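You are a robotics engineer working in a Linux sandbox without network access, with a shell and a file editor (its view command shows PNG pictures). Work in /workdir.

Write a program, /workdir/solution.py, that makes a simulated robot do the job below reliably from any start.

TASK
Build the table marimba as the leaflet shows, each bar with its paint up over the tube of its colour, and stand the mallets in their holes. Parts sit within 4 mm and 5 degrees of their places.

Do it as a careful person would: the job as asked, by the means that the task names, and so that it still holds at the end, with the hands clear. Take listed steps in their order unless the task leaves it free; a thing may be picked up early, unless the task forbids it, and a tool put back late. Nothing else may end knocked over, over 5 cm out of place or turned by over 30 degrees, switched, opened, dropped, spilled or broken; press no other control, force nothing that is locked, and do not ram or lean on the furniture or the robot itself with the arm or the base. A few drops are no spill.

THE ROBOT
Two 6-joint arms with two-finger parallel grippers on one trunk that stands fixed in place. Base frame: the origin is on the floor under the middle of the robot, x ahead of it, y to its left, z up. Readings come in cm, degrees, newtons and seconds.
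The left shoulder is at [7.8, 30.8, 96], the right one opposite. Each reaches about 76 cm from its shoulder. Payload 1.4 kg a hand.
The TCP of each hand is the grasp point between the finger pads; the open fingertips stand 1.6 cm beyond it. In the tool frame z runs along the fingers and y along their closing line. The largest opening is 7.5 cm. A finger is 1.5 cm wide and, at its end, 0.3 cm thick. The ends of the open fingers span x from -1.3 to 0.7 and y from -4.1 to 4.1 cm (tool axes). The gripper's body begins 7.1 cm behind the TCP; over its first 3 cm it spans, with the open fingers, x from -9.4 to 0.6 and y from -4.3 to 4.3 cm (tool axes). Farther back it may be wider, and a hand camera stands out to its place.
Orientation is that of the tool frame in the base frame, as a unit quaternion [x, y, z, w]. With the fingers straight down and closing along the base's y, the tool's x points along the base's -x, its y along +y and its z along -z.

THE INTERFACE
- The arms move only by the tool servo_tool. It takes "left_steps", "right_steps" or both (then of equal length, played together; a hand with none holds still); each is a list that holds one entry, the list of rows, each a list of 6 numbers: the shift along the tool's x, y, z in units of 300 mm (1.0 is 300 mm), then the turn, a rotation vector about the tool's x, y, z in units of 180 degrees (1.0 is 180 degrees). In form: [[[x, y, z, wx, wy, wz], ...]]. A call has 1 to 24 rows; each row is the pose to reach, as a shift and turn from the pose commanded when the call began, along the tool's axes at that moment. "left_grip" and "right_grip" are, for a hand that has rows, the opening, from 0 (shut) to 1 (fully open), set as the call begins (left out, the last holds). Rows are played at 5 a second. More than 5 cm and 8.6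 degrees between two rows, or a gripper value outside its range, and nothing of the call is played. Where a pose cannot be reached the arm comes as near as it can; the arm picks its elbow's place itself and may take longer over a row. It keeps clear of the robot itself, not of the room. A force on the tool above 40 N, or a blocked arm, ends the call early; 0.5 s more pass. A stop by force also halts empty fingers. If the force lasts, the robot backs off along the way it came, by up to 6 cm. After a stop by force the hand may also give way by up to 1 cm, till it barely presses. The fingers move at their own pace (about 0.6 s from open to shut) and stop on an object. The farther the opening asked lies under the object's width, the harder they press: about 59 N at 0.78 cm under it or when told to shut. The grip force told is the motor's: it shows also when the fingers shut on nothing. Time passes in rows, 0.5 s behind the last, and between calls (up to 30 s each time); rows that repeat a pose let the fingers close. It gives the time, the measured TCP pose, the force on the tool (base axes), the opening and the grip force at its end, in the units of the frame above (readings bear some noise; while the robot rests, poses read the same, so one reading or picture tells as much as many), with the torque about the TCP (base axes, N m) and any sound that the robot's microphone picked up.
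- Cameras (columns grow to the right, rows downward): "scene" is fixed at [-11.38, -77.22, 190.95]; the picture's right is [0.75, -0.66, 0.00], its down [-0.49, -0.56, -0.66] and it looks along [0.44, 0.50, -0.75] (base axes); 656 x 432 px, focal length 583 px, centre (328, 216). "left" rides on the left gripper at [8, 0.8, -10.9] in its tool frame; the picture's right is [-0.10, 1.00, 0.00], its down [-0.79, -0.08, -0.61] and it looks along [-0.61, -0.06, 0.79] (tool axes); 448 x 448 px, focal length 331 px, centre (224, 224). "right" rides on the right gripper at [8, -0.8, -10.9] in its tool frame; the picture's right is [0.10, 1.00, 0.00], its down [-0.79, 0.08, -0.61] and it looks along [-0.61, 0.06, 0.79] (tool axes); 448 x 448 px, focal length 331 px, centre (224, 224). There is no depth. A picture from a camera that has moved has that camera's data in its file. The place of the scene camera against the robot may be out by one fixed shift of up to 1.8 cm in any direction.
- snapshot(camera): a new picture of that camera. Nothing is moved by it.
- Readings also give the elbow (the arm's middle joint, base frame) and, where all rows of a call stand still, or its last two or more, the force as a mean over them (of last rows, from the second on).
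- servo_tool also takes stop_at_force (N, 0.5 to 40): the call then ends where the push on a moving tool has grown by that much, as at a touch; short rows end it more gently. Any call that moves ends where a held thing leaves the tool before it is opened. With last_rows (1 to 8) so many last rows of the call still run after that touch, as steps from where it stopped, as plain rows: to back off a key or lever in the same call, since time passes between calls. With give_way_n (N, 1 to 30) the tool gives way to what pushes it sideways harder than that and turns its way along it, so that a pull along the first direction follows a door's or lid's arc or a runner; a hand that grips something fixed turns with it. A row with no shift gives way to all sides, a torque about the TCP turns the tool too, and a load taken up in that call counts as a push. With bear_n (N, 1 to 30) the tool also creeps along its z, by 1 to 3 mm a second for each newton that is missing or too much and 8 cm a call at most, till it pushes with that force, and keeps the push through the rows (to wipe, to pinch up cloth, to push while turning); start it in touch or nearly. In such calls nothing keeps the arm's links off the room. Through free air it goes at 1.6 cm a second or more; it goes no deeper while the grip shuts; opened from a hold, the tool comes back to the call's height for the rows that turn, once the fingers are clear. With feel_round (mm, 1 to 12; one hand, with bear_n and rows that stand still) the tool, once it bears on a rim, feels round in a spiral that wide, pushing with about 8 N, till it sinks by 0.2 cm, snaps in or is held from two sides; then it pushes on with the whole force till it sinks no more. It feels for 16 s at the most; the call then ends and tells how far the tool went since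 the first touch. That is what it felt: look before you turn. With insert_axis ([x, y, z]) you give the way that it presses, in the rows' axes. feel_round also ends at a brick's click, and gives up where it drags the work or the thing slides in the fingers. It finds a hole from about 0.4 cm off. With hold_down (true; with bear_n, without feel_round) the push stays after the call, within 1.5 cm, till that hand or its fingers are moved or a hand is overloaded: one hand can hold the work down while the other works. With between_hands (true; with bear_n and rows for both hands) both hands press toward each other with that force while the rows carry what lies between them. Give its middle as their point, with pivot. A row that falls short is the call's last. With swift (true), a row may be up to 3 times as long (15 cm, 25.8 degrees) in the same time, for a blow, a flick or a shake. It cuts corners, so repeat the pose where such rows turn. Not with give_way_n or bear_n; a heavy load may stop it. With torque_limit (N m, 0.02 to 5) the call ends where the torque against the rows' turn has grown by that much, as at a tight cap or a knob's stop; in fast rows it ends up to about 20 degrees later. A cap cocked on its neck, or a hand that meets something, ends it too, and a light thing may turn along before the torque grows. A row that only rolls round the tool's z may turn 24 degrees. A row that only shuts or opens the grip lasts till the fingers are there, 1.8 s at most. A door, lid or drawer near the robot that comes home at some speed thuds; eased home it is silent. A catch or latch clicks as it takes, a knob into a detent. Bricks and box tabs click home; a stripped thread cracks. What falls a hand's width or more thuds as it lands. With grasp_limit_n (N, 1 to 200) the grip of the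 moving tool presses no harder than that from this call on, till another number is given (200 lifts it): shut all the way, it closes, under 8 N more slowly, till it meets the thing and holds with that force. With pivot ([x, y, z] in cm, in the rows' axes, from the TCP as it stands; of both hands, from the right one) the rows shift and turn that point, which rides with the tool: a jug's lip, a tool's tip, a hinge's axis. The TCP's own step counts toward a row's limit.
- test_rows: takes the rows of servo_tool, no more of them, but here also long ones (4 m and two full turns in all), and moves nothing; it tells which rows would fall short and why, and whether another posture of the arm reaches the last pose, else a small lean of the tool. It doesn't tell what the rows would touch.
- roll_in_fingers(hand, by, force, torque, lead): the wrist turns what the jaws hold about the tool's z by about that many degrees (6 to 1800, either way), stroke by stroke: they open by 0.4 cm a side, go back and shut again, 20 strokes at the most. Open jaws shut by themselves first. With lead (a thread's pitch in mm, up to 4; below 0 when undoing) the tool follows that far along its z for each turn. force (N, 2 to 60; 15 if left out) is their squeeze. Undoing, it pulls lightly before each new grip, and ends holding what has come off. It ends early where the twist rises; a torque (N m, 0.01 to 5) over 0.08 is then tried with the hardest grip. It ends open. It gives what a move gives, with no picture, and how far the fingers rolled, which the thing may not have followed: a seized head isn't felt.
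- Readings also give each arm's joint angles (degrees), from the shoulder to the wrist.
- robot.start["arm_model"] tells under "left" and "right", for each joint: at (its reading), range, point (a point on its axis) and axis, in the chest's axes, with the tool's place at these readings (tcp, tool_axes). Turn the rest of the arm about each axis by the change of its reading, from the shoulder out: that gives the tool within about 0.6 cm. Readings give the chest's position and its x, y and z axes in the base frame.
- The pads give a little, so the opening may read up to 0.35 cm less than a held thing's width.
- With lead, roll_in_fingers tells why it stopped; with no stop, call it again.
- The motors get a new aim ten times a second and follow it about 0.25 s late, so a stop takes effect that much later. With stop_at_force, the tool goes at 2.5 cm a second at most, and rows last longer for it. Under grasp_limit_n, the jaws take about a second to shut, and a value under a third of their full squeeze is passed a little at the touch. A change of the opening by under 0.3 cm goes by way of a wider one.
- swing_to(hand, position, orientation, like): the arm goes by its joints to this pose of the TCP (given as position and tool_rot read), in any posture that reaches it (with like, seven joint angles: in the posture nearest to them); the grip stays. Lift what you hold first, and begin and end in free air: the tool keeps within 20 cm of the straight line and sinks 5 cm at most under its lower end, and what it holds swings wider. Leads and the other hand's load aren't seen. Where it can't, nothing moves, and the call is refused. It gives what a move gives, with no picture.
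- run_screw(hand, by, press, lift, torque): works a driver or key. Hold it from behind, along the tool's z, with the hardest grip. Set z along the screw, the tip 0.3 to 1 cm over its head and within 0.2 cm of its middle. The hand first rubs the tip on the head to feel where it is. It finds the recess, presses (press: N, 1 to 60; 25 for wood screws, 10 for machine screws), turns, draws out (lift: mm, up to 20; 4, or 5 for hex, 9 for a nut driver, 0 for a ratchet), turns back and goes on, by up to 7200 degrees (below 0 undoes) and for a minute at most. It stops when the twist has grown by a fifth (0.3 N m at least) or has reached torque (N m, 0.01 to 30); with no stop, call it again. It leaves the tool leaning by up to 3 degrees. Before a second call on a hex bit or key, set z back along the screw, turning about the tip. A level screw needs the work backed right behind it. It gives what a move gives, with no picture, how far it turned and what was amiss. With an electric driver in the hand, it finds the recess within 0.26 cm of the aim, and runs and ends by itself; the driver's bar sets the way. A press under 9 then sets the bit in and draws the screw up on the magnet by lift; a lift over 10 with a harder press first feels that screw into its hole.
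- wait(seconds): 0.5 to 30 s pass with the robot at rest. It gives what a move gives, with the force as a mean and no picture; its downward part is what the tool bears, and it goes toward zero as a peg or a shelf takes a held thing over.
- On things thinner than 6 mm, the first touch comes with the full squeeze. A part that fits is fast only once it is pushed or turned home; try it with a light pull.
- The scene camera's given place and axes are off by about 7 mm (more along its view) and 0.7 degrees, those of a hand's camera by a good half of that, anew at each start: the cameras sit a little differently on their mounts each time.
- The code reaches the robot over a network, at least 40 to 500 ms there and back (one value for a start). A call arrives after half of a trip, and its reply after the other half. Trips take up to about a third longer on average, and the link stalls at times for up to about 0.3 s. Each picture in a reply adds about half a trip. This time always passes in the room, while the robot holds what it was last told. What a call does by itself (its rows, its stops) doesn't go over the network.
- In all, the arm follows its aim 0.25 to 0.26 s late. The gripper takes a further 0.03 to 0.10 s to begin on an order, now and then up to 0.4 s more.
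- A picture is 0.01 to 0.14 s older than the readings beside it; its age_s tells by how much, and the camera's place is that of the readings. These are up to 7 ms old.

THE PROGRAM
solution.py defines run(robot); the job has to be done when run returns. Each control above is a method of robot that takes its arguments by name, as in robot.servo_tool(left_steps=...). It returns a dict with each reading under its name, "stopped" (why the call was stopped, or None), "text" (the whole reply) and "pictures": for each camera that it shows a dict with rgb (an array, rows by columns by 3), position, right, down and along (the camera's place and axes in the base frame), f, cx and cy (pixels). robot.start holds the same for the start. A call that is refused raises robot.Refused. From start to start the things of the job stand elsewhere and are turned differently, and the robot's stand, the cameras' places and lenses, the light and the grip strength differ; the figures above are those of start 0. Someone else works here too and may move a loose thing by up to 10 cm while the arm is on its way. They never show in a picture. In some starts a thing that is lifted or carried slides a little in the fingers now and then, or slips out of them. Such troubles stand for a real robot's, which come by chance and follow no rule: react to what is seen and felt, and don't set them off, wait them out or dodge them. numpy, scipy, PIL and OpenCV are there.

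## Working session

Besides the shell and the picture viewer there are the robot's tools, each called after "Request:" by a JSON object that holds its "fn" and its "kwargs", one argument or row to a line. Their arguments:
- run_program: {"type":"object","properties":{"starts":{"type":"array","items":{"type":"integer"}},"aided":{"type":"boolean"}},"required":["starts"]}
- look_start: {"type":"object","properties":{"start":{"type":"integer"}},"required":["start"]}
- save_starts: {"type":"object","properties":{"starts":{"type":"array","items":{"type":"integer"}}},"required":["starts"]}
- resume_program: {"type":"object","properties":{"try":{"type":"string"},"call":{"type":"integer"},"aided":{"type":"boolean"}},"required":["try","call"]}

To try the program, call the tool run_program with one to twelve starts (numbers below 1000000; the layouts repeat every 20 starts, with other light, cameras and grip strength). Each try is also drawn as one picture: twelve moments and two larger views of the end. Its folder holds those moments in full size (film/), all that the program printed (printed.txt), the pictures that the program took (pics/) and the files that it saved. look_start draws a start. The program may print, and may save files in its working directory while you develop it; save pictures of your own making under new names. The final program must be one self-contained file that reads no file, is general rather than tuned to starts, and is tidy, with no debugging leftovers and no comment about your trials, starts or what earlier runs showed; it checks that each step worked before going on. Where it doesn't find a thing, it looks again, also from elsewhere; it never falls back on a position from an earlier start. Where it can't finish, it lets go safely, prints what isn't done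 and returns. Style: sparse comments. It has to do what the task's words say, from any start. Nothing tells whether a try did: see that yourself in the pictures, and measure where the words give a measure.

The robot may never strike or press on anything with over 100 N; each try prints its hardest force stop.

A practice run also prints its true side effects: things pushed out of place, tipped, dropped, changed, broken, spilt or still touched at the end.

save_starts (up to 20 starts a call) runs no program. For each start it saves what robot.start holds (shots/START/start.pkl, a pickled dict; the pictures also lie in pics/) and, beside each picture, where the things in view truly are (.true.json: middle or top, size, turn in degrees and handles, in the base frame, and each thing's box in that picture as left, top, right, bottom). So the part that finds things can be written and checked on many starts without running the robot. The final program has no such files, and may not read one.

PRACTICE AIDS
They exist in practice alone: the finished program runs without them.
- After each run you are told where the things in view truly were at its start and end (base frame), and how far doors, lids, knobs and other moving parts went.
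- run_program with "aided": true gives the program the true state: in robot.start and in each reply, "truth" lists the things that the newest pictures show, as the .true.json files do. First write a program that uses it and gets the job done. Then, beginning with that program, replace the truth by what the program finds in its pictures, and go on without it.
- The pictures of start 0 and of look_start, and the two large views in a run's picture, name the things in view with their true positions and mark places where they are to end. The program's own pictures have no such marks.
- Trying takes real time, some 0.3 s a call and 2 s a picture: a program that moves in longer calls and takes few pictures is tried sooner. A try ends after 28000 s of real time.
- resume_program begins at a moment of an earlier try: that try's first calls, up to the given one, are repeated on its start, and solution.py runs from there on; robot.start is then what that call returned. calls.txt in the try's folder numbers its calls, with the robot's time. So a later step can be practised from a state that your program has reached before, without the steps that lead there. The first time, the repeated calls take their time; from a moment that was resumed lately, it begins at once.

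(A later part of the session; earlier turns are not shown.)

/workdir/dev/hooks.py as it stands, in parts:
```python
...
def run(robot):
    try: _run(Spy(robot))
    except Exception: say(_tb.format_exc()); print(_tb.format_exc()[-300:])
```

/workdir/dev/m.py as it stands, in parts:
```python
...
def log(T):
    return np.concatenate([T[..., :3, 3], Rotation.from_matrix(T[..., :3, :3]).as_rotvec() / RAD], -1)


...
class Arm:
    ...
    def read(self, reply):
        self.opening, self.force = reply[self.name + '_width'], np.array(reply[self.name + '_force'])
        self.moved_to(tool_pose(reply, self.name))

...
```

```bash
cd /workdir/dev; cat src/i_job.py hooks.py; cat build.py sm.py res.sh x_res.py
```

```text
# ---------------------------------------------------------------- the job

GOOD = 0.55  # the score of a plan that needs no bettering
PATIENCE = 40
EASY_REACH, NEAR_REACH = 66, 47
DOT = Solids.hull(np.r_[ring(0.1, -0.1, 8), ring(0.1, 0.1, 8)])
MIDDLE = Solids.hull(np.r_[corners(-40, 0, -16, 16, 0), corners(-40, 0, -16, 16, 3)])  # before the frame: where parts change hands
# where a fingertip may work on a bar: how far beyond its far edge, how far from its end, and how well that works
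TOUCHES = ((0.9, 2.2, 1), (0.5, 2.2, 0.6), (0.5, 1, 0.4), (0.5, 6, 0.3), (-0.6, 1, 0.05), (-1.5, 1, 0.02))
Stroke = namedtuple('Stroke', 'score arm path passes push')  # the poses of the hand and of the bar, in the bar's frame


def toward(arm, point):
    """The level direction from a point to the arm's shoulder, and the distance."""
    way = (arm.base[:3, 3] - point) * [1, 1, 0]
    return unit(way), norm(way)


class Builder(Hands):
    def steps(self):
        """The leaflet's steps, each a list of seats with the parts that can fill them."""
        tubes, bars = ([(seat_of(t.kind, t.number), [t]) for t in parts] for parts in (self.tubes, self.bars))
        rails, mallets = ([(seat_of(t.kind, t.number), parts) for t in parts] for parts in (self.rails, self.mallets))
        return tubes[:4], tubes[4:], rails[:1], rails[1:], bars[:4], bars[4:], mallets

    def sits(self, thing, seat):
        if not thing.found or thing.parent is not self.frame:
            return False
        miss = place(thing.T, thing.shape.probes)[:, None] - place(seat.pose, thing.shape.probes)
        return norm(miss).min(0).max() < 0.35 and lean_of(thing.T) < 4.5

    def open_seats(self, step):
        """The seats of a step that are still empty, each with a part for it."""
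        return [(seat, thing) for seat, parts in step if not any(self.sits(t, seat) for t in parts)
                for thing in parts if not any(self.sits(thing, s) for s, _ in sum(self.steps(), []))]

    def draw_in(self):
        """Draws an end of the frame nearer if the far rail's place would be hard to reach."""
        for arm in self.arms:
            excess = toward(arm, place(self.frame.world() @ seat_of('rail', 0).pose, [0, arm.side * END_PIN, 0]))[1] - EASY_REACH
            if excess < 1.5:
                continue
            hold = shift(-4 - 0.4 * arm.side, BOARD_Y * arm.side, BOARD_TOP - 0.8 + tip_drop(40)) @ reaching(0, 40)
            self.doubted = [self.frame]
            self.take_turn(arm)
            self.travel(arm, shift(z=3.5) @ self.frame.world() @ hold, 4.0)
            for height in (1.5, 0):
                self.watch(arm, self.frame)
                self.glide({arm: shift(z=height) @ self.frame.world() @ hold}, 0.7)
            self.grip({arm: 0})
            pivot = shift(0, -BOARD_Y * arm.side)
            swing = pivot @ turn(Z, arm.side * min(1.2 * excess + 0.5, 6.5) / (2 * BOARD_Y) / RAD) @ inv(pivot)
            self.glide({arm: self.frame.world() @ swing @ hold}, 0.5)
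            self.grip({arm: 4.0})
            self.frame.T = self.frame.T @ swing
            self.frame.nudge(1, 2.5)
            self.glide({arm: shift(z=4) @ arm.pose()})
            self.search(self.frame)

    def nearest_arm(self, thing):
        return min(self.arms, key=lambda arm: toward(arm, thing.world()[:3, 3])[1])

    def lanes(self, but):
        """The room that the bars on the table need to be dragged to within easy reach."""
        rooms = []
        for bar in self.loose_parts():
            way, distance = toward(self.nearest_arm(bar), bar.world()[:3, 3])
            if bar.kind == 'bar' and bar is not but:
                rooms += [bar.shape.fences.moved(shift(*way * d) @ bar.world()) for d in np.arange(min(distance - NEAR_REACH, 15), 0, -4)]
        return Solids.join(rooms)

    def loose_parts(self):
        return [t for t in self.known() if t.parent is self.table and t.kind in ('bar', 'tube')]

    def nearer_parts(self, bar, arm):
        """The loose parts between the bar and the arm, the nearest first."""
        parts = sorted(self.loose_parts(), key=lambda t: toward(arm, t.world()[:3, 3])[1])
        return parts[:parts.index(bar)]

    def swings(self, bar, arm):
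        """Ways to turn the bar about one end, each as the poses that it passes, the side that leads, and its worth."""
        fixtures, pivot = self.obstacles(self.loose_parts()), shift(x=-0.35 * BAR_LENGTH[bar.number])
        for T in bar.world() @ likenesses(bar):
            side = np.sign(toward(arm, T[:3, 3])[0] @ T[:3, Y])
            for angle in (20, 35, 50, 65, 80):
                poses = T @ pivot @ turn(Z, side * np.linspace(0, angle, 2 + angle // 10)) @ inv(pivot)
                if fixtures.distance(place(poses[1:], bar.shape.edges[::4, 0]), 0).min() < 0.8:
                    break
                if toward(arm, poses[-1, :3, 3])[1] < toward(arm, T[:3, 3])[1] - 0.5:
                    ease = np.sort(self.options(bar, poses[-1], fixtures, OPENINGS['bar']).ease.max(0))[-12]
                    yield poses, side, 0.3 + max(ease, 0) - angle / 400

    def stroke(self, bar):
        """The best swing of the bar that shut fingertips can give it: behind its far edge, or else pressed on its top."""
        arm, best = self.nearest_arm(bar), Stroke(0, None, None, None, None)
        obstacles, way = self.obstacles([bar, *self.nearer_parts(bar, arm)]), toward(arm, bar.world()[:3, 3])[0]
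        heading, tilt, roll = grid([-20, 0, 20], np.arange(25, 66, 4), np.arange(-90, 91, 30))
        hands = reaching(np.arctan2(-way[Y], -way[X]) / RAD + heading, tilt) @ turn(Z, roll)
        tips = place(hands, np.r_[FINGER[2:5], FINGER[2:5] * [1, -1, 1]])
        hands = shift(*-tips[np.arange(len(tips)), tips[..., Z].argmin(1)].T) @ hands
        centres, radii = arm.balls(hands, 0)
        costs = abs(roll) / 600 + abs(tilt - 30) / 150 + 0.25 * ((centres[..., Z] - radii)[:, radii > 0].min(1) < BAR_TOP)
        for poses, side, worth in self.swings(bar, arm):
            for beyond, inset, share in TOUCHES[:None if len(poses) < 5 else 3]:
                tip = [BAR_LENGTH[bar.number] / 2 - inset, -side * (BAR_WIDTH / 2 + beyond), 0.5 if beyond > 0 else BAR_TOP]
                points = place(poses, [tip])
                paths = shift(*np.moveaxis(points, -1, 0)) @ hands
                ease = self.ease(arm, paths[[0, len(paths) // 2, -1]], obstacles, 0, ground=1.5).min(0)
                scores = share * worth * np.minimum(ease, 0.3) * (1 - costs)
                if scores.max() > best.score:
                    push = (0, 0, -1.3) if beyond > 0 else 2.4 * unit(points[-1, 0] - points[0, 0]) - [0, 0, 4]
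                    best = Stroke(scores.max(), arm, inv(bar.world()) @ paths[:, scores.argmax()], inv(bar.world()) @ poses, push)
        return best

    def room_for(self, bar, stroke):
        """The room near the table that the bar and the hand's body pass in a stroke."""
        centres, radii = stroke.arm.balls(bar.world() @ stroke.path, 0)
        i, k = np.nonzero((radii > 0) & (centres[..., Z] - radii < self.table.T[Z, 3] + BAR_TOP + 0.3))
        return Solids.join([bar.shape.fences.moved(T) for T in bar.world() @ stroke.passes[1:]]
                           + [DOT.moved(shift(*centre), radius - 0.7) for centre, radius in zip(centres[i, k], radii[k])])

    def drag(self, bar, stroke):
        arm, self.doubted = stroke.arm, [bar]
        self.take_turn(arm)
        self.travel(arm, self.hover(arm, bar.world() @ stroke.path[0], 3.5), 0)
        bar.nudge(0.3, 1)
        for height in (1.4, 0):
            self.watch(arm, bar)
            self.glide({arm: shift(z=height) @ bar.world() @ stroke.path[0]}, 0.6)
        path = bar.world() @ stroke.path
        self.glide({arm: path[0]}, push=np.multiply(stroke.push, [0, 0, 1]))
        self.glide({arm: path[1:]}, 1, stroke.push)
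        self.glide({arm: [path[-1], self.hover(arm, path[-1], 4)]})
        bar.T, bar.found = bar.T @ stroke.passes[-1], False
        self.search(bar)

    def weigh(self, thing, seat):
        obstacles = self.obstacles([thing])
        return (self.options(thing, thing.world(), obstacles, OPENINGS[thing.kind]),
                self.options(thing, self.frame.world() @ seat.pose, obstacles, WIDTHS[thing.kind] + 0.3, seat.release))

    def plans(self, thing, seat):
        if thing.kind == 'rail':
            return self.pin_plan(thing, self.frame.world() @ seat.pose)
        return [self.link(thing, *self.weigh(thing, seat))]

    def work_closer(self, bar, keep_free):
        """Swings the bar, or first clears a part out of its way; False if neither can be done."""
        stroke = self.stroke(bar)
        if not stroke.arm:
            return False
        room = self.room_for(bar, stroke)
        for part in self.nearer_parts(bar, stroke.arm):
            if room.distance(place(part.world(), part.shape.edges[::2, 0])[None], 0)[0] < 0.8:
                if self.shift_toward(part, seat_of(part.kind, part.number), 0, [room, *keep_free]):
                    return True
        self.drag(bar, stroke)
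        return True

    def shift_toward(self, thing, seat, least, keep_free=()):
        """One step on the table that makes the thing easier to mount than a score; False if there is none."""
        here, there = self.weigh(thing, seat)
        if least > there.ease.max():
            return False
        plan, taken = Plan(-1, None, None, None), Solids.join([self.lanes(thing), *keep_free])
        if keep_free:
            plan = self.stopover(thing, here, there, Solids.join([taken, MIDDLE.moved(self.frame.world())]), 0.5)
        if plan.score < 0.1:
            plan = self.stopover(thing, here, there, taken)
        if plan.score <= 0 and thing.fallen:
            plan = self.stopover(thing, here, there, Solids(), 0.3)
        awkward = plan.score < 0.3 and here.ease.max() < 0.6 or max(plan.score, least) <= 0
        if awkward and thing.kind == 'bar' and thing.parent is self.table and not thing.fallen and self.work_closer(thing, keep_free):
            return True
        if plan.score > least:
            self.set_down(thing, plan)
        return plan.score > least

    def advance(self, jobs):
        """Does the easiest thing that brings a part nearer to its seat. Fallen parts come first, as they may lie on others."""
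        self.doubted, due = [], [thing for _, thing in jobs]
        for thing in [self.frame] + due:
            if not thing.found:
                self.search(thing)
        if not any(rail.parent is self.frame for rail in self.rails):
            self.draw_in()
        for thing in self.loose_parts():
            if thing.fallen and thing not in due and self.shift_toward(thing, seat_of(thing.kind, thing.number), 0):
                return
        choices = [(self.plans(thing, seat), seat, thing) for seat, thing in jobs]
        choices = [(min(p.score for p in plans), plans, seat, thing) for plans, seat, thing in choices]
        for score, plans, seat, thing in sorted(choices, key=lambda c: c[3].world()[X, 3] / 200 - max(c[0], 0) - 2 * c[3].fallen):
            if score < GOOD and thing.kind != 'rail' and self.shift_toward(thing, seat, max(score + 0.15, 0)):
                return
            if score > 0:
                return self.fit_in(thing, plans, seat)
        self.doubted = due[:1]
        raise Trouble(f'no way to mount the {due[0].name}')

    def under(self, arm):
        """The pose on the table at which the arm's load would rest if lowered straight down."""
        T = inv(self.table.world()) @ arm.held.world()
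        x, y, z = place(T, np.r_[arm.held.shape.spots, arm.held.shape.skin]).T
        return shift(z=(self.relief([arm.held, *self.rail_ends])(x, y) - z).max()) @ T

    def recover(self):
        """Gets the hands empty and clear, and looks again for what is in doubt."""
        thing = self.load
        for arm in self.arms:
            if arm.held and arm.opening < 0.12:
                thing.parent, thing.T, thing.fallen = self.table, self.under(arm), True
                arm.held.found, arm.held = False, None
        holding = [arm for arm in self.arms if arm.held]
        for arm in self.arms:
            if not arm.held and arm.pose()[Z, 3] < 98:
                self.grip({arm: arm.opening + 1})
                self.glide({arm: self.raised(arm, arm.pose(), arm.pose()[Z, 3] + 3)})
        if holding:
            self.lift(thing, holding, holding[0].held.world())
            self.carry(holding, self.origin[0].world() @ self.origin[1])
            self.lay(thing, holding, *self.origin)
        while self.doubted:
            self.search(self.doubted[-1])
            self.doubted.pop()

    def look_over(self):
        """Looks at the marimba from both ends. A part that is not seen in its place is looked for."""
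        parts, self.doubted = self.bars + self.mallets, []
        for side in (-1, 1):
            seen = self.peek(place(self.frame.world(), [0, 12 * side, 18]), 36, [])
            parts = [thing for thing in parts if thing not in seen or thing.match < 0.5]
        for thing in parts:
            say('UNSEEN', thing.name, thing.match)
            thing.fallen = True
            self.search(thing)

    def jobs(self):
        return next(filter(None, map(self.open_seats, self.steps())), [])

    def undone(self):
        return list(dict.fromkeys(thing for step in self.steps() for _, thing in self.open_seats(step)))

    def work(self):
        """Goes through the leaflet. After a trouble it tries again, for as long as the job gets on."""
        patience, fewest, trouble = PATIENCE, len(self.undone()), None
        while patience > 0:
            try:
                if trouble:
                    self.recover()
                    trouble = None
                if not self.jobs():
                    self.look_over()
                if not self.jobs():
                    return
                self.advance(self.jobs())
            except Trouble as new:
                trouble = new
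            patience -= 20 if isinstance(trouble, Lost) else 4 if trouble else 1
            if len(self.undone()) < fewest:
                patience, fewest = PATIENCE, len(self.undone())
        raise trouble or Trouble('the job does not get on')

    def build(self):
        self.survey()
        self.region = ConvexHull(np.concatenate([place(t.world(), t.shape.skin)[:, :2] for t in self.known()])).equations
        listing(self)
        self.work()

    def finish(self):
        """Puts down what is still held, and takes the hands clear."""
        holding = [arm for arm in self.arms if arm.held]
        if holding:
            with suppress(Trouble):
                self.lay(self.load, holding, self.table, self.under(holding[0]))
        for arm in self.arms:
            with suppress(Trouble):
                self.park(arm)


def run(robot):
    builder = Builder(robot)
    try:
        builder.build()
    except (Trouble, robot.Refused) as trouble:
        print('Stopped:', trouble)
    builder.finish()
    left = [thing.name for thing in builder.undone()]
    print('Not in place: ' + ', '.join(left) if left else 'The marimba is built.')
# ================= development hooks (not part of the final program)
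import pickle as _pk, time as _tm, os as _os, traceback as _tb
np.set_printoptions(suppress=True, precision=2, linewidth=220)
DEV = dict(calls=0, pics=0, t=0, f=None)
def say(*a):
    if DEV['f'] is None: DEV['f'] = open('log.txt', 'a', buffering=1)
    print(f"[{DEV['calls']} t={DEV['t']:.0f}]", *a, file=DEV['f'])
def get_state(w):
    ix = {id(n): k for k, n in enumerate(w.belief.nodes)}
    def enc(v): return ('node', ix[id(v)]) if id(v) in ix else ('val', v)
    def st(o): return {k: enc(v) for k, v in o.__dict__.items() if k not in ('belief', 'shape', 'slot')}
    return _pk.dumps(dict(P=w.belief.P, nodes=[st(n) for n in w.belief.nodes], arms=[st(a) for a in w.arms], extra={k: getattr(w, k) for k in ('tints', 'region') if hasattr(w, k)}))
def set_state(w, s):
    s = _pk.loads(s); n = len(s['P']); w.belief.P[:] = 0; w.belief.P[:n, :n] = s['P']
    for o, d in list(zip(w.belief.nodes, s['nodes'])) + list(zip(w.arms, s['arms'])):
        for k, (kind, v) in d.items(): setattr(o, k, w.belief.nodes[v] if kind == 'node' else v)
    w.__dict__.update(s['extra'])
class Spy:
    def __init__(s, robot): s.r = robot; s.start = robot.start; s.Refused = robot.Refused; s.last = None
    def __getattr__(s, name):
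        def call(**kw):
            r = getattr(s.r, name)(**kw); DEV['calls'] += 1; DEV['t'] = r.get('t', DEV['t']); s.last = r
            if name == 'snapshot': DEV['pic'] = r['pictures'][kw['camera']]; DEV['truth'] = r.get('truth')
            else:
                DEV['reply'] = r
                for l in r['text'].split('\n'):
                    if l and not (l.startswith(('t:', 'left_', 'right_', 'chest')) or 'joints allow' in l): say('   >>', l)
            return r
        return call
_digest, _measure, _seek, _fit, _follow = World.digest, World.measure, World.seek, View.fit, Rig.follow
def _f(s, shape, T, doubt, others, seeded=False):
    f = _fit(s, shape, T, doubt, others, seeded); s.__dict__.setdefault('fits', []).append((shape, T, f, seeded)); return f
View.fit = _f
def fits_text(w, view, seen):
    names = {id(t.shape): ('+' if t in seen else '-') + t.name for t in w.things + w.rail_ends}
    return ' | '.join(f"{'?' * sd}{names.get(id(s), 'fing')} {f.length:.0f} e{f.edges:.2f} c{f.colour:.1f}/{f.paint:.1f}/{f.spots} s{f.surprise:.0f}" for s, T, f, sd in view.__dict__.get('fits', []) if f and (not sd or f.edges > .5))
def _d(w, arm, view, wanted):
    if DEV.get('offline'): return _digest(w, arm, view, wanted)
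    _os.makedirs('st', exist_ok=True); n = DEV['pics']; DEV['pics'] += 1; before = get_state(w); t0 = _tm.process_time(); p0 = arm.pose()
    seen = _digest(w, arm, view, wanted)
    pic = dict(DEV.get('pic') or w.robot.start['pictures'][arm.name]); pic['rgb'] = cv2.imencode('.png', pic['rgb'])[1]
    _pk.dump(dict(before=before, after=get_state(w), arm=arm.name, pic=pic, wanted=[w.things.index(t) for t in wanted], seen=[(w.things + w.rail_ends).index(t) for t in seen], truth=DEV.get('truth'), calls=DEV['calls']), open(f'st/{n}.pkl', 'wb'))
    say(f'PIC {n} {arm.name} at', arm.pose()[:3, 3], 'corr', log(inv(p0) @ arm.pose()), f'{_tm.process_time() - t0:.1f}s', fits_text(w, view, seen))
    return seen
World.digest = _d
def _fo(w, paths, grips=None, **o):
    q0 = {a: a.joints.true() for a in paths}
    ok = False
    try: _follow(w, paths, grips, **o); ok = True
    finally: _mv(w, paths, q0, ok)
def _mv(w, paths, q0, ok):
    for a, p in paths.items():
        g = a.at(p[-1]); last = p[-1] - (p[-2] if len(p) > 1 else q0[a])
        say(f'mv {a.name} n={len(p)} to', g[:3, 3], 'err', a.pose()[:3, 3] - g[:3, 3], 'dq', a.joints.true() - p[-1], 'last', last, 'F', a.force, 'w', a.opening, '' if ok else 'SHORT')
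Rig.follow = _fo
_play = Rig.play
def _pp(w, moves, grips=None):
    rec = {a.name: dict(q0=a.joints.q.copy(), c0=inverse(a.base, a.command)[0], c=inverse(a.base, m)[0], held=a.held and a.held.name, call=DEV['calls']) for a, m in moves.items()}
    ok = _play(w, moves, grips)
    for a in moves: rec[a.name].update(q1=a.joints.q.copy(), ok=ok, F=a.force, grip=bool(grips))
    if not DEV.get('offline'): _pk.dump(rec, open('moves.pkl', 'ab'))
    return ok
Rig.play = _pp
def checkpoint(w, tag):
    _os.makedirs('ck', exist_ok=True); _pk.dump(get_state(w), open(f"ck/{DEV['calls']}.pkl", 'wb')); say('CHECKPOINT', DEV['calls'], tag)
def resume(w, folder):
    """restores the checkpoint whose arm readings match robot.start"""
    import glob
    best = None
    for f in glob.glob(folder + '/ck/*.pkl'):
        s = _pk.load(open(f, 'rb')); set_state(w, s)
        d = sum(abs(a.joints.q - inverse(a.base, tool_pose(w.robot.start, a.name))[0]).sum() for a in w.arms)
        if best is None or d < best[0]: best = (d, f, s)
    set_state(w, best[2]); DEV['calls'] = int(_os.path.basename(best[1])[:-4]); say('RESUMED', best[:2])
    for a in w.arms: a.read(w.robot.start)
def listing(w):
    for t in w.things:
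        T = t.world(); say('   ', t.name, t.found, T[:3, 3], 'yaw %.1f' % yaw_of(T))
    for a in w.arms: say('   ', a.name, 'off', a.joints.offset, 'cam', log(inv(a.mount) @ a.camera.T), 'sd', np.sqrt(np.diag(a.hand.belief.P)[a.joints.slot]))
    say('    table', w.table.T[2, 3])
def traced(cls, name, show=lambda *a, **k: ''):
    f = getattr(cls, name)
    def g(w, *a, **k):
        say(name.upper(), show(*a, **k))
        try: return f(w, *a, **k)
        except Trouble as e:
            if not hasattr(e, 'told'): e.told = 1; say('TROUBLE', e, [f'{x.name}:{x.lineno}' for x in _tb.extract_tb(e.__traceback__) if x.name != 'g'])
            raise
    setattr(cls, name, g)
def _pl(p): return f'{p.arm.name} score {p.score:.2f} tilt {180 - lean_of(p.hold):.0f} hold {p.hold[:3, 3]} goal {p.goal[:3, 3]} yaw {yaw_of(p.goal):.0f}'
traced(Builder, 'fit_in', lambda t, ps, seat: f'{t.name} at {t.world()[:3, 3]} ' + ' & '.join(map(_pl, ps)))
traced(Builder, 'set_down', lambda t, p: f'{t.name} at {t.world()[:3, 3]} yaw {yaw_of(t.world()):.0f} ' + _pl(p))
traced(Builder, 'drag', lambda t, s: f'{t.name} at {t.world()[:3, 3]} yaw {yaw_of(t.world()):.0f} score {s.score:.2f} n {len(s.path)} push {s.push[2]} tilt {180 - lean_of(s.path[0]):.0f} q {s.arm.solve(t.world() @ s.path[0])[0].round()} -> {(t.world() @ s.passes[-1])[:2, 3]} {yaw_of(t.world() @ s.passes[-1]):.0f}')
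traced(Builder, 'search', lambda t: t.name)
traced(Builder, 'look_over'); traced(Builder, 'recover')
_adv = Builder.advance
def _a(w, *a):
    checkpoint(w, 'advance')
    try: return _adv(w, *a)
    except Trouble as e:
        if not hasattr(e, 'told'): say('TROUBLE', e)
        raise
Builder.advance = _a
_run = run
def run(robot):
    try: _run(Spy(robot))
    except Exception: say(_tb.format_exc()); print(_tb.format_exc()[-300:])
import glob,sys,re
def source(): return ''.join(open(f).read() for f in sorted(glob.glob('/workdir/dev/src/[a-z]_*.py')))
open('/workdir/dev/m.py','w').write(source())
if len(sys.argv)>1:
    s=source()
    if sys.argv[1]!='final': s+='\n\n'+open('/workdir/dev/hooks.py').read()+'\n\n'+''.join(open('/workdir/dev/'+f).read() for f in sys.argv[1:] if f!='dev')
    else: s=re.sub(r'(?m)^ *(say|listing)\(.*\n','',s)
    open('/workdir/solution.py','w').write(s)
import sys,glob,re
for d in sorted(glob.glob(f'/workdir/runs/{sys.argv[1]}*')):
    o=[]
    for l in open(d+'/log.txt'):
        m=re.match(r'\[(\d+) t=\d+\] +(\S+) ?(.*)',l)
        if not m:
            if 'Error' in l: o.append(l.strip())
            continue
        c,k,r=m.groups()
        if k in ('FIT_IN','SET_DOWN','DRAG'): o.append({'FIT_IN':'+','SET_DOWN':'>','DRAG':'~'}[k]+r[:3])
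        elif k=='hover' and r.startswith('1.0'): o[-1]+="'"
        elif k=='WIGGLE': o[-1]+='w'
        elif k=='RELOOK': o[-1]+='r'
        elif k=='TROUBLE': o.append(f'!{c}({r.split("[")[0].strip()})')
        elif k=='>>' and 'stops so far' not in r: o.append(f'>>{c}({r[:60]})')
    print(d.split('/')[-1],' '.join(o))
#!/bin/bash
sed "s/FOLDER/$1/" x_res.py > x_now.py; python build.py x_now.py
def run(robot):
    import glob
    spy = Spy(robot); spy.start = dict(robot.wait(seconds=0.5))
    w = Builder(spy); resume(w, '/workdir/runs/FOLDER'); listing(w)
    try: w.work()
    except Exception: say(_tb.format_exc()); print(_tb.format_exc()[-200:])
```

```bash
cd /workdir/dev; python build.py dev; python - <<'E'
import re,glob
for d in sorted(glob.glob('/workdir/runs/020_*')):
    L=open(d+'/log.txt').read()
    ts=[float(x) for x in re.findall(r'\] (\d+\.\d)s ',L)]
    print(d,len(ts),sum(ts),L.strip().split('\n')[-1][:40])
E
df -h /workdir | tail -1; du -sh /workdir/runs; free -m; nproc
```

```text
/workdir/runs/020_start0 439 67.9 [1068 t=1570] mv right n=13 to [ 29.95 -
/workdir/runs/020_start13 83 17.8 [192 t=295] mv left n=7 to [30.05 41.91 
/workdir/runs/020_start14 391 62.5 [949 t=1784] mv right n=13 to [ 29.94 -4
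/workdir/runs/020_start9 297 48.0 [757 t=1161] mv left n=14 to [ 30.02  41
/dev/vda        252G  5.0G   77G   7% /
3.5G	/workdir/runs
               total        used        free      shared  buff/cache   available
Mem:            3984         372        3540          13         306        3611
Swap:              0           0           0
2
```

```bash
cd /workdir/dev; /usr/bin/time -v python fake.py 5 2>&1 | grep -E "Maximum res|Elapsed|User time|^5|layout" | head
```

```text
(no output)
```

```bash
cd /workdir/dev; python - <<'E' 2>&1 | tail -5
import subprocess,resource,time
t=time.time()
print(subprocess.run(['python','fake.py','5'],capture_output=True,text=True).stdout[-600:])
print(resource.getrusage(resource.RUSAGE_CHILDREN).ru_maxrss/1024, time.time()-t)
E
```

```text
5 52s ok +yel.9 >pur.3 ~red +red.0 >whi.5 ~blu >blu.5 ~ora >ora.3 +ora.4 ~gre +gre.4 +whi.9 +blu.6 +pur.2 >tea.3 +tea.4 +mal.9 >mal.7 +mal.8

221.1171875 52.85038781166077
```

Request:
{"fn": "run_program", "kwargs": {
  "starts": [1,2,3,4,5,6,7,10]
}}

```text
start 1: the program ran to its end; ended at 1270 s after 783 calls; force stops 0; side effects: none; picture: runs/021_start1/film.png
truly, at the start (base frame, cm): marimba frame middle [63.2, -1.2, 80.5], turned -84.0 degrees; pin rail middle [44.9, -0.9, 76.2], turned -93.0 degrees; marimba mallet middle [39.0, 10.3, 76.6], turned 0.0 degrees; pin rail middle [49.4, -3.6, 76.2], turned -91.0 degrees; marimba mallet middle [37.5, -11.9, 76.6], turned 4.0 degrees; red-rimmed bamboo tube middle [44.0, 36.4, 78.2], turned -90.0 degrees; red-tipped marimba bar middle [63.1, 33.6, 74.9], turned 1.0 degrees; orange-rimmed bamboo tube middle [43.3, 24.9, 77.8], turned -71.0 degrees; orange-tipped marimba bar middle [74.9, -36.2, 74.9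], turned 16.0 degrees; yellow-rimmed bamboo tube middle [44.0, -38.4, 77.4], turned -90.0 degrees; yellow-tipped marimba bar middle [50.8, 34.8, 74.9], turned -6.0 degrees; green-rimmed bamboo tube middle [49.7, 50.6, 77.2], turned -109.0 degrees; green-tipped marimba bar middle [68.9, 33.6, 74.9], turned -2.0 degrees; teal-rimmed bamboo tube middle [43.1, -26.6, 76.9], turned -72.0 degrees; teal-tipped marimba bar middle [49.5, -39.2, 74.9], turned -1.0 degrees; blue-rimmed bamboo tube middle [36.8, 30.0, 76.6], turned -96.0 degrees
truly, at the end (base frame, cm): marimba frame middle [63.2, -1.2, 80.5], turned -84.0 degrees; pin rail middle [67.6, -0.9, 87.4], turned -87.0 degrees; marimba mallet middle [61.2, 18.7, 90.9], turned 173.0 degrees; pin rail middle [58.7, -1.7, 87.4], turned -82.0 degrees; marimba mallet middle [65.1, -21.2, 90.9], turned 30.0 degrees; red-rimmed bamboo tube middle [61.7, 14.1, 81.3], turned -129.0 degrees; red-tipped marimba bar middle [61.5, 14.1, 88.0], turned 96.0 degrees; orange-rimmed bamboo tube middle [62.1, 9.8, 81.7], turned -109.0 degrees; orange-tipped marimba bar middle [62.1, 9.6, 88.0], turned 95.0 degrees; yellow-tipped marimba bar middle [62.4, 5.2, 88.0], turned -84.0 degrees; green-tipped marimba bar middle [62.9, 0.8, 88.0], turned -84.0 degrees; teal-tipped marimba bar middle [63.3, -3.5, 88.0], turned 95.0 degrees; blue-tipped marimba bar middle [63.8, -7.8, 88.0], turned 96.0 degrees; purple-tipped marimba bar middle [64.2, -12.3, 88.0], turned -84.0 degrees; white-rimmed bamboo tube middle [64.6, -16.6, 83.2], turned -58.0 degrees; white-tipped marimba bar middle [64.6, -16.6, 88.0], turned -84.0 degrees
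The marimba is built.

start 2: the program ran to its end; ended at 1239 s after 800 calls; force stops 0; side effects: none; picture: runs/021_start2/film.png
truly, at the start (base frame, cm): marimba frame middle [62.3, 1.1, 80.5], turned -86.0 degrees; pin rail middle [45.0, -1.8, 76.2], turned -88.0 degrees; marimba mallet middle [38.2, 11.9, 76.6], turned 7.0 degrees; pin rail middle [50.2, -2.2, 76.2], turned -89.0 degrees; marimba mallet middle [36.5, -15.0, 76.6], turned -1.0 degrees; red-rimmed bamboo tube middle [44.0, 36.4, 78.2], turned -90.0 degrees; red-tipped marimba bar middle [64.2, 35.1, 74.9], turned 7.0 degrees; orange-rimmed bamboo tube middle [49.0, 23.9, 77.8], turned -86.0 degrees; orange-tipped marimba bar middle [70.4, -40.9, 74.9], turned 2.0 degrees; yellow-rimmed bamboo tube middle [44.0, -38.4, 77.4], turned -90.0 degrees; yellow-tipped marimba bar middle [50.3, 37.8, 74.9], turned -3.0 degrees; green-rimmed bamboo tube middle [44.2, 42.4, 77.2], turned -90.0 degrees; green-tipped marimba bar middle [74.9, 34.7, 74.9], turned -16.0 degrees; teal-rimmed bamboo tube middle [45.3, -27.6, 76.9], turned -89.0 degrees; teal-tipped marimba bar middle [50.9, -33.5, 74.9], turned -2.0 degrees; blue-rimmed bamboo tube middle [41.5, 30.7, 76.6], turned -92.0 degrees
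truly, at the end (base frame, cm): marimba frame middle [62.2, 1.1, 80.5], turned -86.0 degrees; pin rail middle [66.7, 1.4, 87.4], turned -89.0 degrees; marimba mallet middle [60.7, 21.1, 90.9], turned -178.0 degrees; pin rail middle [57.8, 0.7, 87.4], turned -83.0 degrees; marimba mallet middle [63.7, -18.9, 90.9], turned 35.0 degrees; red-rimmed bamboo tube middle [61.1, 16.5, 81.3], turned -119.0 degrees; red-tipped marimba bar middle [61.1, 16.5, 88.0], turned 94.0 degrees; orange-rimmed bamboo tube middle [61.4, 12.1, 81.7], turned -126.0 degrees; orange-tipped marimba bar middle [61.3, 12.0, 88.0], turned -86.0 degrees; yellow-tipped marimba bar middle [61.8, 7.6, 88.0], turned -87.0 degrees; green-tipped marimba bar middle [62.0, 3.3, 88.0], turned 95.0 degrees; teal-tipped marimba bar middle [62.3, -1.2, 88.0], turned 94.0 degrees; blue-tipped marimba bar middle [62.7, -5.6, 88.0], turned 94.0 degrees; purple-tipped marimba bar middle [63.1, -10.0, 88.0], turned 94.0 degrees; white-rimmed bamboo tube middle [63.5, -14.3, 83.2], turned -68.0 degrees; white-tipped marimba bar middle [63.3, -14.3, 88.0], turned -86.0 degrees
The marimba is built.

start 3: the program ran to its end; ended at 1026 s after 706 calls; force stops 0; side effects: none; picture: runs/021_start3/film.png
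truly, at the start (base frame, cm): marimba frame middle [62.8, 0.8, 80.5], turned -100.0 degrees; pin rail middle [44.2, -2.0, 76.2], turned -93.0 degrees; marimba mallet middle [38.2, 10.2, 76.6], turned -6.0 degrees; pin rail middle [49.2, -1.0, 76.2], turned -90.0 degrees; marimba mallet middle [38.7, -13.1, 76.6], turned -3.0 degrees; red-rimmed bamboo tube middle [45.4, 35.5, 78.2], turned -83.0 degrees; red-tipped marimba bar middle [62.8, 35.0, 74.9], turned 0.0 degrees; orange-rimmed bamboo tube middle [42.1, 24.3, 77.8], turned -85.0 degrees; orange-tipped marimba bar middle [74.7, -37.9, 74.9], turned 22.0 degrees; yellow-rimmed bamboo tube middle [41.0, -38.4, 77.4], turned -94.0 degrees; yellow-tipped marimba bar middle [51.8, 37.2, 74.9], turned 2.0 degrees; green-rimmed bamboo tube middle [45.0, 45.9, 77.2], turned -73.0 degrees; green-tipped marimba bar middle [74.3, 32.3, 74.9], turned -34.0 degrees; teal-rimmed bamboo tube middle [42.7, -27.3, 76.9], turned -88.0 degrees; teal-tipped marimba bar middle [49.8, -40.4, 74.9], turned 0.0 degrees; blue-rimmed bamboo tube middle [37.9, 34.2, 76.6], turned -104.0 degrees
truly, at the end (base frame, cm): marimba frame middle [62.8, 0.8, 80.5], turned -100.0 degrees; pin rail middle [67.2, 0.1, 87.4], turned -103.0 degrees; marimba mallet middle [66.1, 20.6, 90.9], turned 175.0 degrees; pin rail middle [58.3, 1.6, 87.4], turned -97.0 degrees; marimba mallet middle [59.4, -19.0, 90.9], turned 34.0 degrees; red-tipped marimba bar middle [65.4, 16.1, 88.0], turned 80.0 degrees; orange-rimmed bamboo tube middle [64.6, 11.6, 81.7], turned -97.0 degrees; orange-tipped marimba bar middle [64.6, 11.7, 88.0], turned 80.0 degrees; yellow-rimmed bamboo tube middle [63.9, 7.2, 82.1], turned -45.0 degrees; yellow-tipped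 marimba bar middle [63.9, 7.4, 88.0], turned -100.0 degrees; green-rimmed bamboo tube middle [63.1, 2.9, 82.3], turned -122.0 degrees; green-tipped marimba bar middle [63.1, 3.1, 88.0], turned -100.0 degrees; teal-tipped marimba bar middle [62.4, -1.2, 88.0], turned 80.0 degrees; blue-tipped marimba bar middle [61.8, -5.6, 88.0], turned -100.0 degrees; purple-tipped marimba bar middle [61.0, -10.1, 88.0], turned -100.0 degrees; white-rimmed bamboo tube middle [60.2, -14.4, 83.2], turned -61.0 degrees
The marimba is built.

start 4: the program ran to its end; ended at 1524 s after 776 calls; force stops 0; side effects: none; picture: runs/021_start4/film.png
truly, at the start (base frame, cm): marimba frame middle [65.0, 4.2, 80.5], turned -81.0 degrees; pin rail middle [43.4, 4.8, 76.2], turned -91.0 degrees; marimba mallet middle [37.5, 14.7, 76.6], turned 8.0 degrees; pin rail middle [49.5, 1.4, 76.2], turned -92.0 degrees; marimba mallet middle [36.9, -6.6, 76.6], turned -4.0 degrees; red-rimmed bamboo tube middle [45.0, 40.0, 78.2], turned -83.0 degrees; red-tipped marimba bar middle [63.5, 39.2, 74.9], turned 4.0 degrees; orange-rimmed bamboo tube middle [37.2, 28.7, 77.8], turned -102.0 degrees; orange-tipped marimba bar middle [72.4, -33.4, 74.9], turned -14.0 degrees; yellow-rimmed bamboo tube middle [44.0, -33.4, 77.4], turned -90.0 degrees; yellow-tipped marimba bar middle [51.3, 41.0, 74.9], turned 2.0 degrees; green-rimmed bamboo tube middle [37.3, 49.1, 77.2], turned -88.0 degrees; green-tipped marimba bar middle [75.4, 40.9, 74.9], turned -4.0 degrees; teal-rimmed bamboo tube middle [41.9, -21.5, 76.9], turned -86.0 degrees; teal-tipped marimba bar middle [50.4, -31.4, 74.9], turned 4.0 degrees; blue-rimmed bamboo tube middle [49.3, 27.6, 76.6], turned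 -123.0 degrees
truly, at the end (base frame, cm): marimba frame middle [63.8, 3.7, 80.5], turned -84.0 degrees; pin rail middle [68.2, 4.2, 87.4], turned -87.0 degrees; marimba mallet middle [65.7, -16.2, 90.9], turned -79.0 degrees; pin rail middle [59.3, 3.3, 87.4], turned -82.0 degrees; marimba mallet middle [61.9, 23.6, 90.9], turned -11.0 degrees; red-rimmed bamboo tube middle [62.3, 19.0, 81.3], turned -147.0 degrees; red-tipped marimba bar middle [62.3, 19.2, 88.0], turned -84.0 degrees; orange-rimmed bamboo tube middle [62.7, 14.6, 81.7], turned -111.0 degrees; orange-tipped marimba bar middle [62.7, 14.7, 88.0], turned 96.0 degrees; yellow-tipped marimba bar middle [63.1, 10.3, 88.0], turned -84.0 degrees; green-tipped marimba bar middle [63.6, 5.9, 88.0], turned -84.0 degrees; teal-tipped marimba bar middle [63.9, 1.5, 88.0], turned 96.0 degrees; blue-tipped marimba bar middle [64.3, -2.7, 88.0], turned 96.0 degrees; purple-tipped marimba bar middle [64.7, -7.2, 88.0], turned 96.0 degrees; white-tipped marimba bar middle [65.2, -11.7, 88.0], turned -84.0 degrees; mallet rest middle [37.5, 14.8, 75.5], turned -82.0 degrees
The marimba is built.

start 5: the program ran to its end; ended at 1251 s after 804 calls; force stops 0; side effects: none; picture: runs/021_start5/film.png
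truly, at the start (base frame, cm): marimba frame middle [63.2, 6.4, 80.5], turned -94.0 degrees; pin rail middle [44.7, 10.2, 76.2], turned -93.0 degrees; marimba mallet middle [37.6, 19.0, 76.6], turned 5.0 degrees; pin rail middle [50.9, 8.6, 76.2], turned -90.0 degrees; marimba mallet middle [36.2, -3.9, 76.6], turned 0.0 degrees; red-rimmed bamboo tube middle [44.0, 46.4, 78.2], turned -90.0 degrees; red-tipped marimba bar middle [64.2, 44.0, 74.9], turned 4.0 degrees; orange-rimmed bamboo tube middle [45.0, 36.5, 77.8], turned -90.0 degrees; orange-tipped marimba bar middle [72.0, -29.6, 74.9], turned -2.0 degrees; yellow-rimmed bamboo tube middle [45.1, -31.1, 77.4], turned -73.0 degrees; yellow-tipped marimba bar middle [51.3, 41.4, 74.9], turned -1.0 degrees; green-rimmed bamboo tube middle [45.5, 54.2, 77.2], turned -95.0 degrees; green-tipped marimba bar middle [73.3, 48.2, 74.9], turned 10.0 degrees; teal-rimmed bamboo tube middle [47.2, -16.9, 76.9], turned -63.0 degrees; teal-tipped marimba bar middle [51.0, -30.1, 74.9], turned 0.0 degrees; blue-rimmed bamboo tube middle [38.4, 33.2, 76.6], turned -109.0 degrees
truly, at the end (base frame, cm): marimba frame middle [63.2, 6.4, 80.5], turned -94.0 degrees; pin rail middle [67.6, 6.1, 87.4], turned -97.0 degrees; marimba mallet middle [64.5, 26.4, 90.9], turned -169.0 degrees; pin rail middle [58.7, 6.7, 87.4], turned -91.0 degrees; marimba mallet middle [61.8, -13.6, 90.9], turned 82.0 degrees; red-tipped marimba bar middle [64.2, 21.9, 88.0], turned -94.0 degrees; orange-rimmed bamboo tube middle [63.9, 17.4, 81.7], turned -157.0 degrees; orange-tipped marimba bar middle [63.8, 17.3, 88.0], turned -94.0 degrees; yellow-rimmed bamboo tube middle [63.6, 13.0, 82.1], turned -66.0 degrees; yellow-tipped marimba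 bar middle [63.5, 13.0, 88.0], turned -95.0 degrees; green-rimmed bamboo tube middle [63.3, 8.6, 82.3], turned -147.0 degrees; green-tipped marimba bar middle [63.3, 8.5, 88.0], turned -94.0 degrees; teal-tipped marimba bar middle [62.9, 4.2, 88.0], turned 86.0 degrees; blue-tipped marimba bar middle [62.7, -0.1, 88.0], turned 86.0 degrees; purple-tipped marimba bar middle [62.5, -4.6, 88.0], turned -94.0 degrees; white-rimmed bamboo tube middle [62.1, -9.0, 83.2], turned -96.0 degrees
The marimba is built.

start 6: the program ran to its end; ended at 624 s after 283 calls; force stops 0; side effects: none; picture: runs/021_start6/film.png
truly, at the start (base frame, cm): marimba frame middle [61.5, -2.1, 80.5], turned -87.0 degrees; pin rail middle [43.1, -0.7, 76.2], turned -90.0 degrees; marimba mallet middle [38.6, 11.7, 76.6], turned -2.0 degrees; pin rail middle [49.1, 1.2, 76.2], turned -91.0 degrees; marimba mallet middle [37.8, -13.7, 76.6], turned 7.0 degrees; red-rimmed bamboo tube middle [44.0, 36.4, 78.2], turned -90.0 degrees; red-tipped marimba bar middle [63.3, 34.8, 74.9], turned 2.0 degrees; orange-rimmed bamboo tube middle [42.0, 25.3, 77.8], turned -90.0 degrees; orange-tipped marimba bar middle [71.5, -35.8, 74.9], turned 2.0 degrees; yellow-rimmed bamboo tube middle [44.0, -38.4, 77.4], turned -90.0 degrees; yellow-tipped marimba bar middle [51.0, 36.2, 74.9], turned -4.0 degrees; green-rimmed bamboo tube middle [42.3, 45.4, 77.2], turned -71.0 degrees; green-tipped marimba bar middle [69.4, 32.1, 74.9], turned 0.0 degrees; teal-rimmed bamboo tube middle [44.0, -27.2, 76.9], turned -90.0 degrees; teal-tipped marimba bar middle [50.7, -35.2, 74.9], turned 8.0 degrees; blue-rimmed bamboo tube middle [43.0, 30.8, 76.6], turned -87.0 degrees
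truly, at the end (base frame, cm): marimba frame middle [61.5, -2.1, 80.5], turned -87.0 degrees; pin rail middle [43.1, -0.7, 76.2], turned -90.0 degrees; pin rail middle [49.1, 1.2, 76.2], turned -91.0 degrees; marimba mallet middle [37.8, -13.7, 76.6], turned 7.0 degrees; red-rimmed bamboo tube middle [60.7, 13.3, 81.3], turned -118.0 degrees; red-tipped marimba bar middle [63.3, 34.8, 74.9], turned 2.0 degrees; orange-rimmed bamboo tube middle [60.9, 8.9, 81.7], turned -144.0 degrees; orange-tipped marimba bar middle [71.5, -35.8, 74.9], turned 2.0 degrees; yellow-rimmed bamboo tube middle [61.2, 4.4, 82.1], turned -32.0 degrees; yellow-tipped marimba bar middle [51.0, 36.2, 74.9], turned -4.0 degrees; green-rimmed bamboo tube middle [61.4, 0.0, 82.3], turned -119.0 degrees; green-tipped marimba bar middle [69.4, 32.1, 74.9], turned 0.0 degrees; teal-rimmed bamboo tube middle [44.0, -27.2, 76.9], turned -90.0 degrees; teal-tipped marimba bar middle [50.7, -35.2, 74.9], turned 8.0 degrees; blue-rimmed bamboo tube middle [43.0, 30.8, 76.6], turned -87.0 degrees; blue-tipped marimba bar middle [63.7, -38.4, 74.9], turned -1.0 degrees
Stopped: the white tube is nowhere to be seen
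Not in place: teal tube, blue tube, purple tube, white tube, rail, rail, red bar, orange bar, yellow bar, green bar, teal bar, blue bar, purple bar, white bar, mallet, mallet

start 7: the program ran to its end; ended at 1241 s after 808 calls; force stops 0; side effects: none; picture: runs/021_start7/film.png
truly, at the start (base frame, cm): marimba frame middle [64.0, -0.5, 80.5], turned -98.0 degrees; pin rail middle [46.0, -0.6, 76.2], turned -90.0 degrees; marimba mallet middle [38.9, 8.6, 76.6], turned -4.0 degrees; pin rail middle [49.8, -0.9, 76.2], turned -92.0 degrees; marimba mallet middle [40.3, -13.9, 76.6], turned 5.0 degrees; red-rimmed bamboo tube middle [44.0, 36.4, 78.2], turned -90.0 degrees; red-tipped marimba bar middle [64.7, 37.5, 74.9], turned 1.0 degrees; orange-rimmed bamboo tube middle [44.4, 24.4, 77.8], turned -94.0 degrees; orange-tipped marimba bar middle [70.2, -40.3, 74.9], turned 4.0 degrees; yellow-rimmed bamboo tube middle [44.0, -38.4, 77.4], turned -90.0 degrees; yellow-tipped marimba bar middle [50.0, 34.0, 74.9], turned 2.0 degrees; green-rimmed bamboo tube middle [38.1, 44.4, 77.2], turned -113.0 degrees; green-tipped marimba bar middle [78.0, 36.3, 74.9], turned -13.0 degrees; teal-rimmed bamboo tube middle [44.0, -27.2, 76.9], turned -90.0 degrees; teal-tipped marimba bar middle [51.1, -32.7, 74.9], turned -8.0 degrees; blue-rimmed bamboo tube middle [39.7, 30.1, 76.6], turned -91.0 degrees
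truly, at the end (base frame, cm): marimba frame middle [63.9, -0.4, 80.5], turned -97.0 degrees; pin rail middle [68.4, -1.0, 87.4], turned -100.0 degrees; marimba mallet middle [66.5, 19.4, 90.9], turned -179.0 degrees; pin rail middle [59.5, 0.1, 87.4], turned -95.0 degrees; marimba mallet middle [61.4, -20.3, 90.9], turned 7.0 degrees; red-rimmed bamboo tube middle [65.9, 14.9, 81.3], turned -143.0 degrees; red-tipped marimba bar middle [65.8, 14.9, 88.0], turned -98.0 degrees; orange-rimmed bamboo tube middle [65.3, 10.4, 81.7], turned -102.0 degrees; orange-tipped marimba bar middle [65.4, 10.5, 88.0], turned -97.0 degrees; yellow-rimmed bamboo tube middle [64.8, 6.1, 82.1], turned -50.0 degrees; yellow-tipped marimba bar middle [64.8, 6.2, 88.0], turned -97.0 degrees; green-tipped marimba bar middle [64.2, 1.9, 88.0], turned -97.0 degrees; teal-tipped marimba bar middle [63.7, -2.5, 88.0], turned -97.0 degrees; blue-tipped marimba bar middle [63.1, -7.1, 88.0], turned 83.0 degrees; purple-tipped marimba bar middle [62.5, -11.4, 88.0], turned -97.0 degrees; white-rimmed bamboo tube middle [61.9, -15.7, 83.2], turned -98.0 degrees
The marimba is built.

start 10: the program ran to its end; ended at 1238 s after 751 calls; force stops 0; side effects: none; picture: runs/021_start10/film.png
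truly, at the start (base frame, cm): marimba frame middle [62.2, 8.4, 80.5], turned -98.0 degrees; pin rail middle [44.1, 9.9, 76.2], turned -91.0 degrees; marimba mallet middle [38.7, 20.7, 76.6], turned 5.0 degrees; pin rail middle [48.8, 9.5, 76.2], turned -89.0 degrees; marimba mallet middle [37.2, -7.0, 76.6], turned -5.0 degrees; red-tipped marimba bar middle [63.9, 45.7, 74.9], turned -5.0 degrees; orange-rimmed bamboo tube middle [45.0, 35.7, 77.8], turned -94.0 degrees; orange-tipped marimba bar middle [72.7, -28.1, 74.9], turned -5.0 degrees; yellow-rimmed bamboo tube middle [44.0, -28.4, 77.4], turned -90.0 degrees; yellow-tipped marimba bar middle [51.1, 47.5, 74.9], turned 4.0 degrees; green-rimmed bamboo tube middle [38.0, 48.1, 77.2], turned -81.0 degrees; green-tipped marimba bar middle [74.2, 47.9, 74.9], turned 7.0 degrees; teal-rimmed bamboo tube middle [44.2, -15.5, 76.9], turned -96.0 degrees; teal-tipped marimba bar middle [50.1, -26.9, 74.9], turned -3.0 degrees; blue-rimmed bamboo tube middle [37.8, 37.4, 76.6], turned -102.0 degrees; blue-tipped marimba bar middle [64.4, -29.5, 74.9], turned 14.0 degrees
truly, at the end (base frame, cm): marimba frame middle [62.2, 8.4, 80.5], turned -98.0 degrees; pin rail middle [66.6, 7.8, 87.4], turned -100.0 degrees; marimba mallet middle [64.8, 28.1, 90.9], turned -174.0 degrees; pin rail middle [57.8, 9.0, 87.4], turned -95.0 degrees; marimba mallet middle [59.6, -11.2, 90.9], turned 40.0 degrees; red-tipped marimba bar middle [64.2, 23.6, 88.0], turned -97.0 degrees; orange-rimmed bamboo tube middle [63.7, 19.2, 81.7], turned -159.0 degrees; orange-tipped marimba bar middle [63.5, 19.2, 88.0], turned 82.0 degrees; yellow-rimmed bamboo tube middle [63.2, 14.9, 82.1], turned -18.0 degrees; yellow-tipped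 marimba bar middle [63.0, 14.9, 88.0], turned -97.0 degrees; green-rimmed bamboo tube middle [62.5, 10.6, 82.3], turned -128.0 degrees; green-tipped marimba bar middle [62.6, 10.7, 88.0], turned -98.0 degrees; teal-tipped marimba bar middle [62.0, 6.3, 88.0], turned 83.0 degrees; blue-tipped marimba bar middle [61.5, 1.8, 88.0], turned 81.0 degrees; purple-tipped marimba bar middle [60.8, -2.6, 88.0], turned 81.0 degrees; white-rimmed bamboo tube middle [60.2, -6.9, 83.2], turned -78.0 degrees
The marimba is built.
```

```bash
cd /workdir/dev; python sm.py 021
```

```text
021_start1 +red'w +ora' +gre' +yel'w'w'w'w'w'w +whi' +pur' +blu'w +tea'w +rai'w +rai'w +yel' >pur ~red +red' ~gre +gre' >tea >whi ~blu >blu ~ora >ora +ora'w +whi'w +blu !624(the blue bar has moved) +tea'w +blu'w +pur' +mal'w +mal !746(the mallet is not between the fingers) +mal'w
021_start10 +gre'w +red'w +ora'w +yel'w +whi' +blu'w +pur'w +tea' +rai' +rai'w +yel' >pur ~red +red' ~gre +gre' >whi ~blu >blu ~ora >ora +ora' +whi' +blu' +pur' >tea +tea'w +mal' >mal +mal !711(the mallet is not between the fingers) +mal'
021_start2 +red' +ora'w +gre'w +yel >>106(heard: thud) >>106(stopped in row 12 (right hand): the held thing left the tool) !106(an arm was stopped on its way) >yel +yel'w +pur' +whi'w +blu' +tea'w +rai'w'w +rai'w +yel'w' >pur ~red +red' >whi ~blu ~blu >blu ~ora >ora +ora' ~gre +gre' +whi' +blu' +pur' +tea' +mal' >mal !737(the mallet is not between the fingers) >mal +mal'w
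021_start3 +ora'w +gre'w +red' +yel' +whi'w +pur' +tea' +blu'w +rair'w +rai' +yel' >pur ~red ~red +red' >whi ~blu >blu ~ora >ora +ora' ~gre +gre' +whi'w +blu' +tea' >pur +pur' +mal'w +mal'w
021_start4 +ora' +gre'w +red' +yel'w +whi' +blu' +pur'w +tea' +rai'w +rai' +yel'w'w >pur ~red +red'w >whi ~blu >blu ~ora >ora +ora'w ~gre +gre' +whi' +blu' +tea' >pur +pur' +mal'w +mal'
021_start5 +red'w +gre' +ora'w >yel +yel'w +whi'w +blu !194(the blue tube has moved) +blu' +pur'w +tea'w +rai'w'w +rai'w +yel' >pur ~red ~red +red' >whi ~blu >blu ~ora >ora +ora'w ~gre +gre' +whi' +blu' +purr' >tea +tea' +mal' >mal +mal'w
021_start6 +red' +ora'w +gre' +yel'w +whi >>133(heard: thud) >>133(stopped in row 15 (right hand): the held thing left the tool) !133(an arm was stopped on its way) !206(the white tube is nowhere to be seen) !282(the white tube is nowhere to be seen)
021_start7 +ora' +gre' +red' +yel'w +whi'w +pur'w +tea' +blu'w +rai !227(the rail is not in sight) +rai'w +rai' +yel' >pur ~red +red' >whi ~blu >blu ~ora >ora +ora'w ~gre ~gre ~gre +gre' +whi'w +blu' +pur' +tea'w'w'w' +mal'w +mal'w +mal'w +mal'
```

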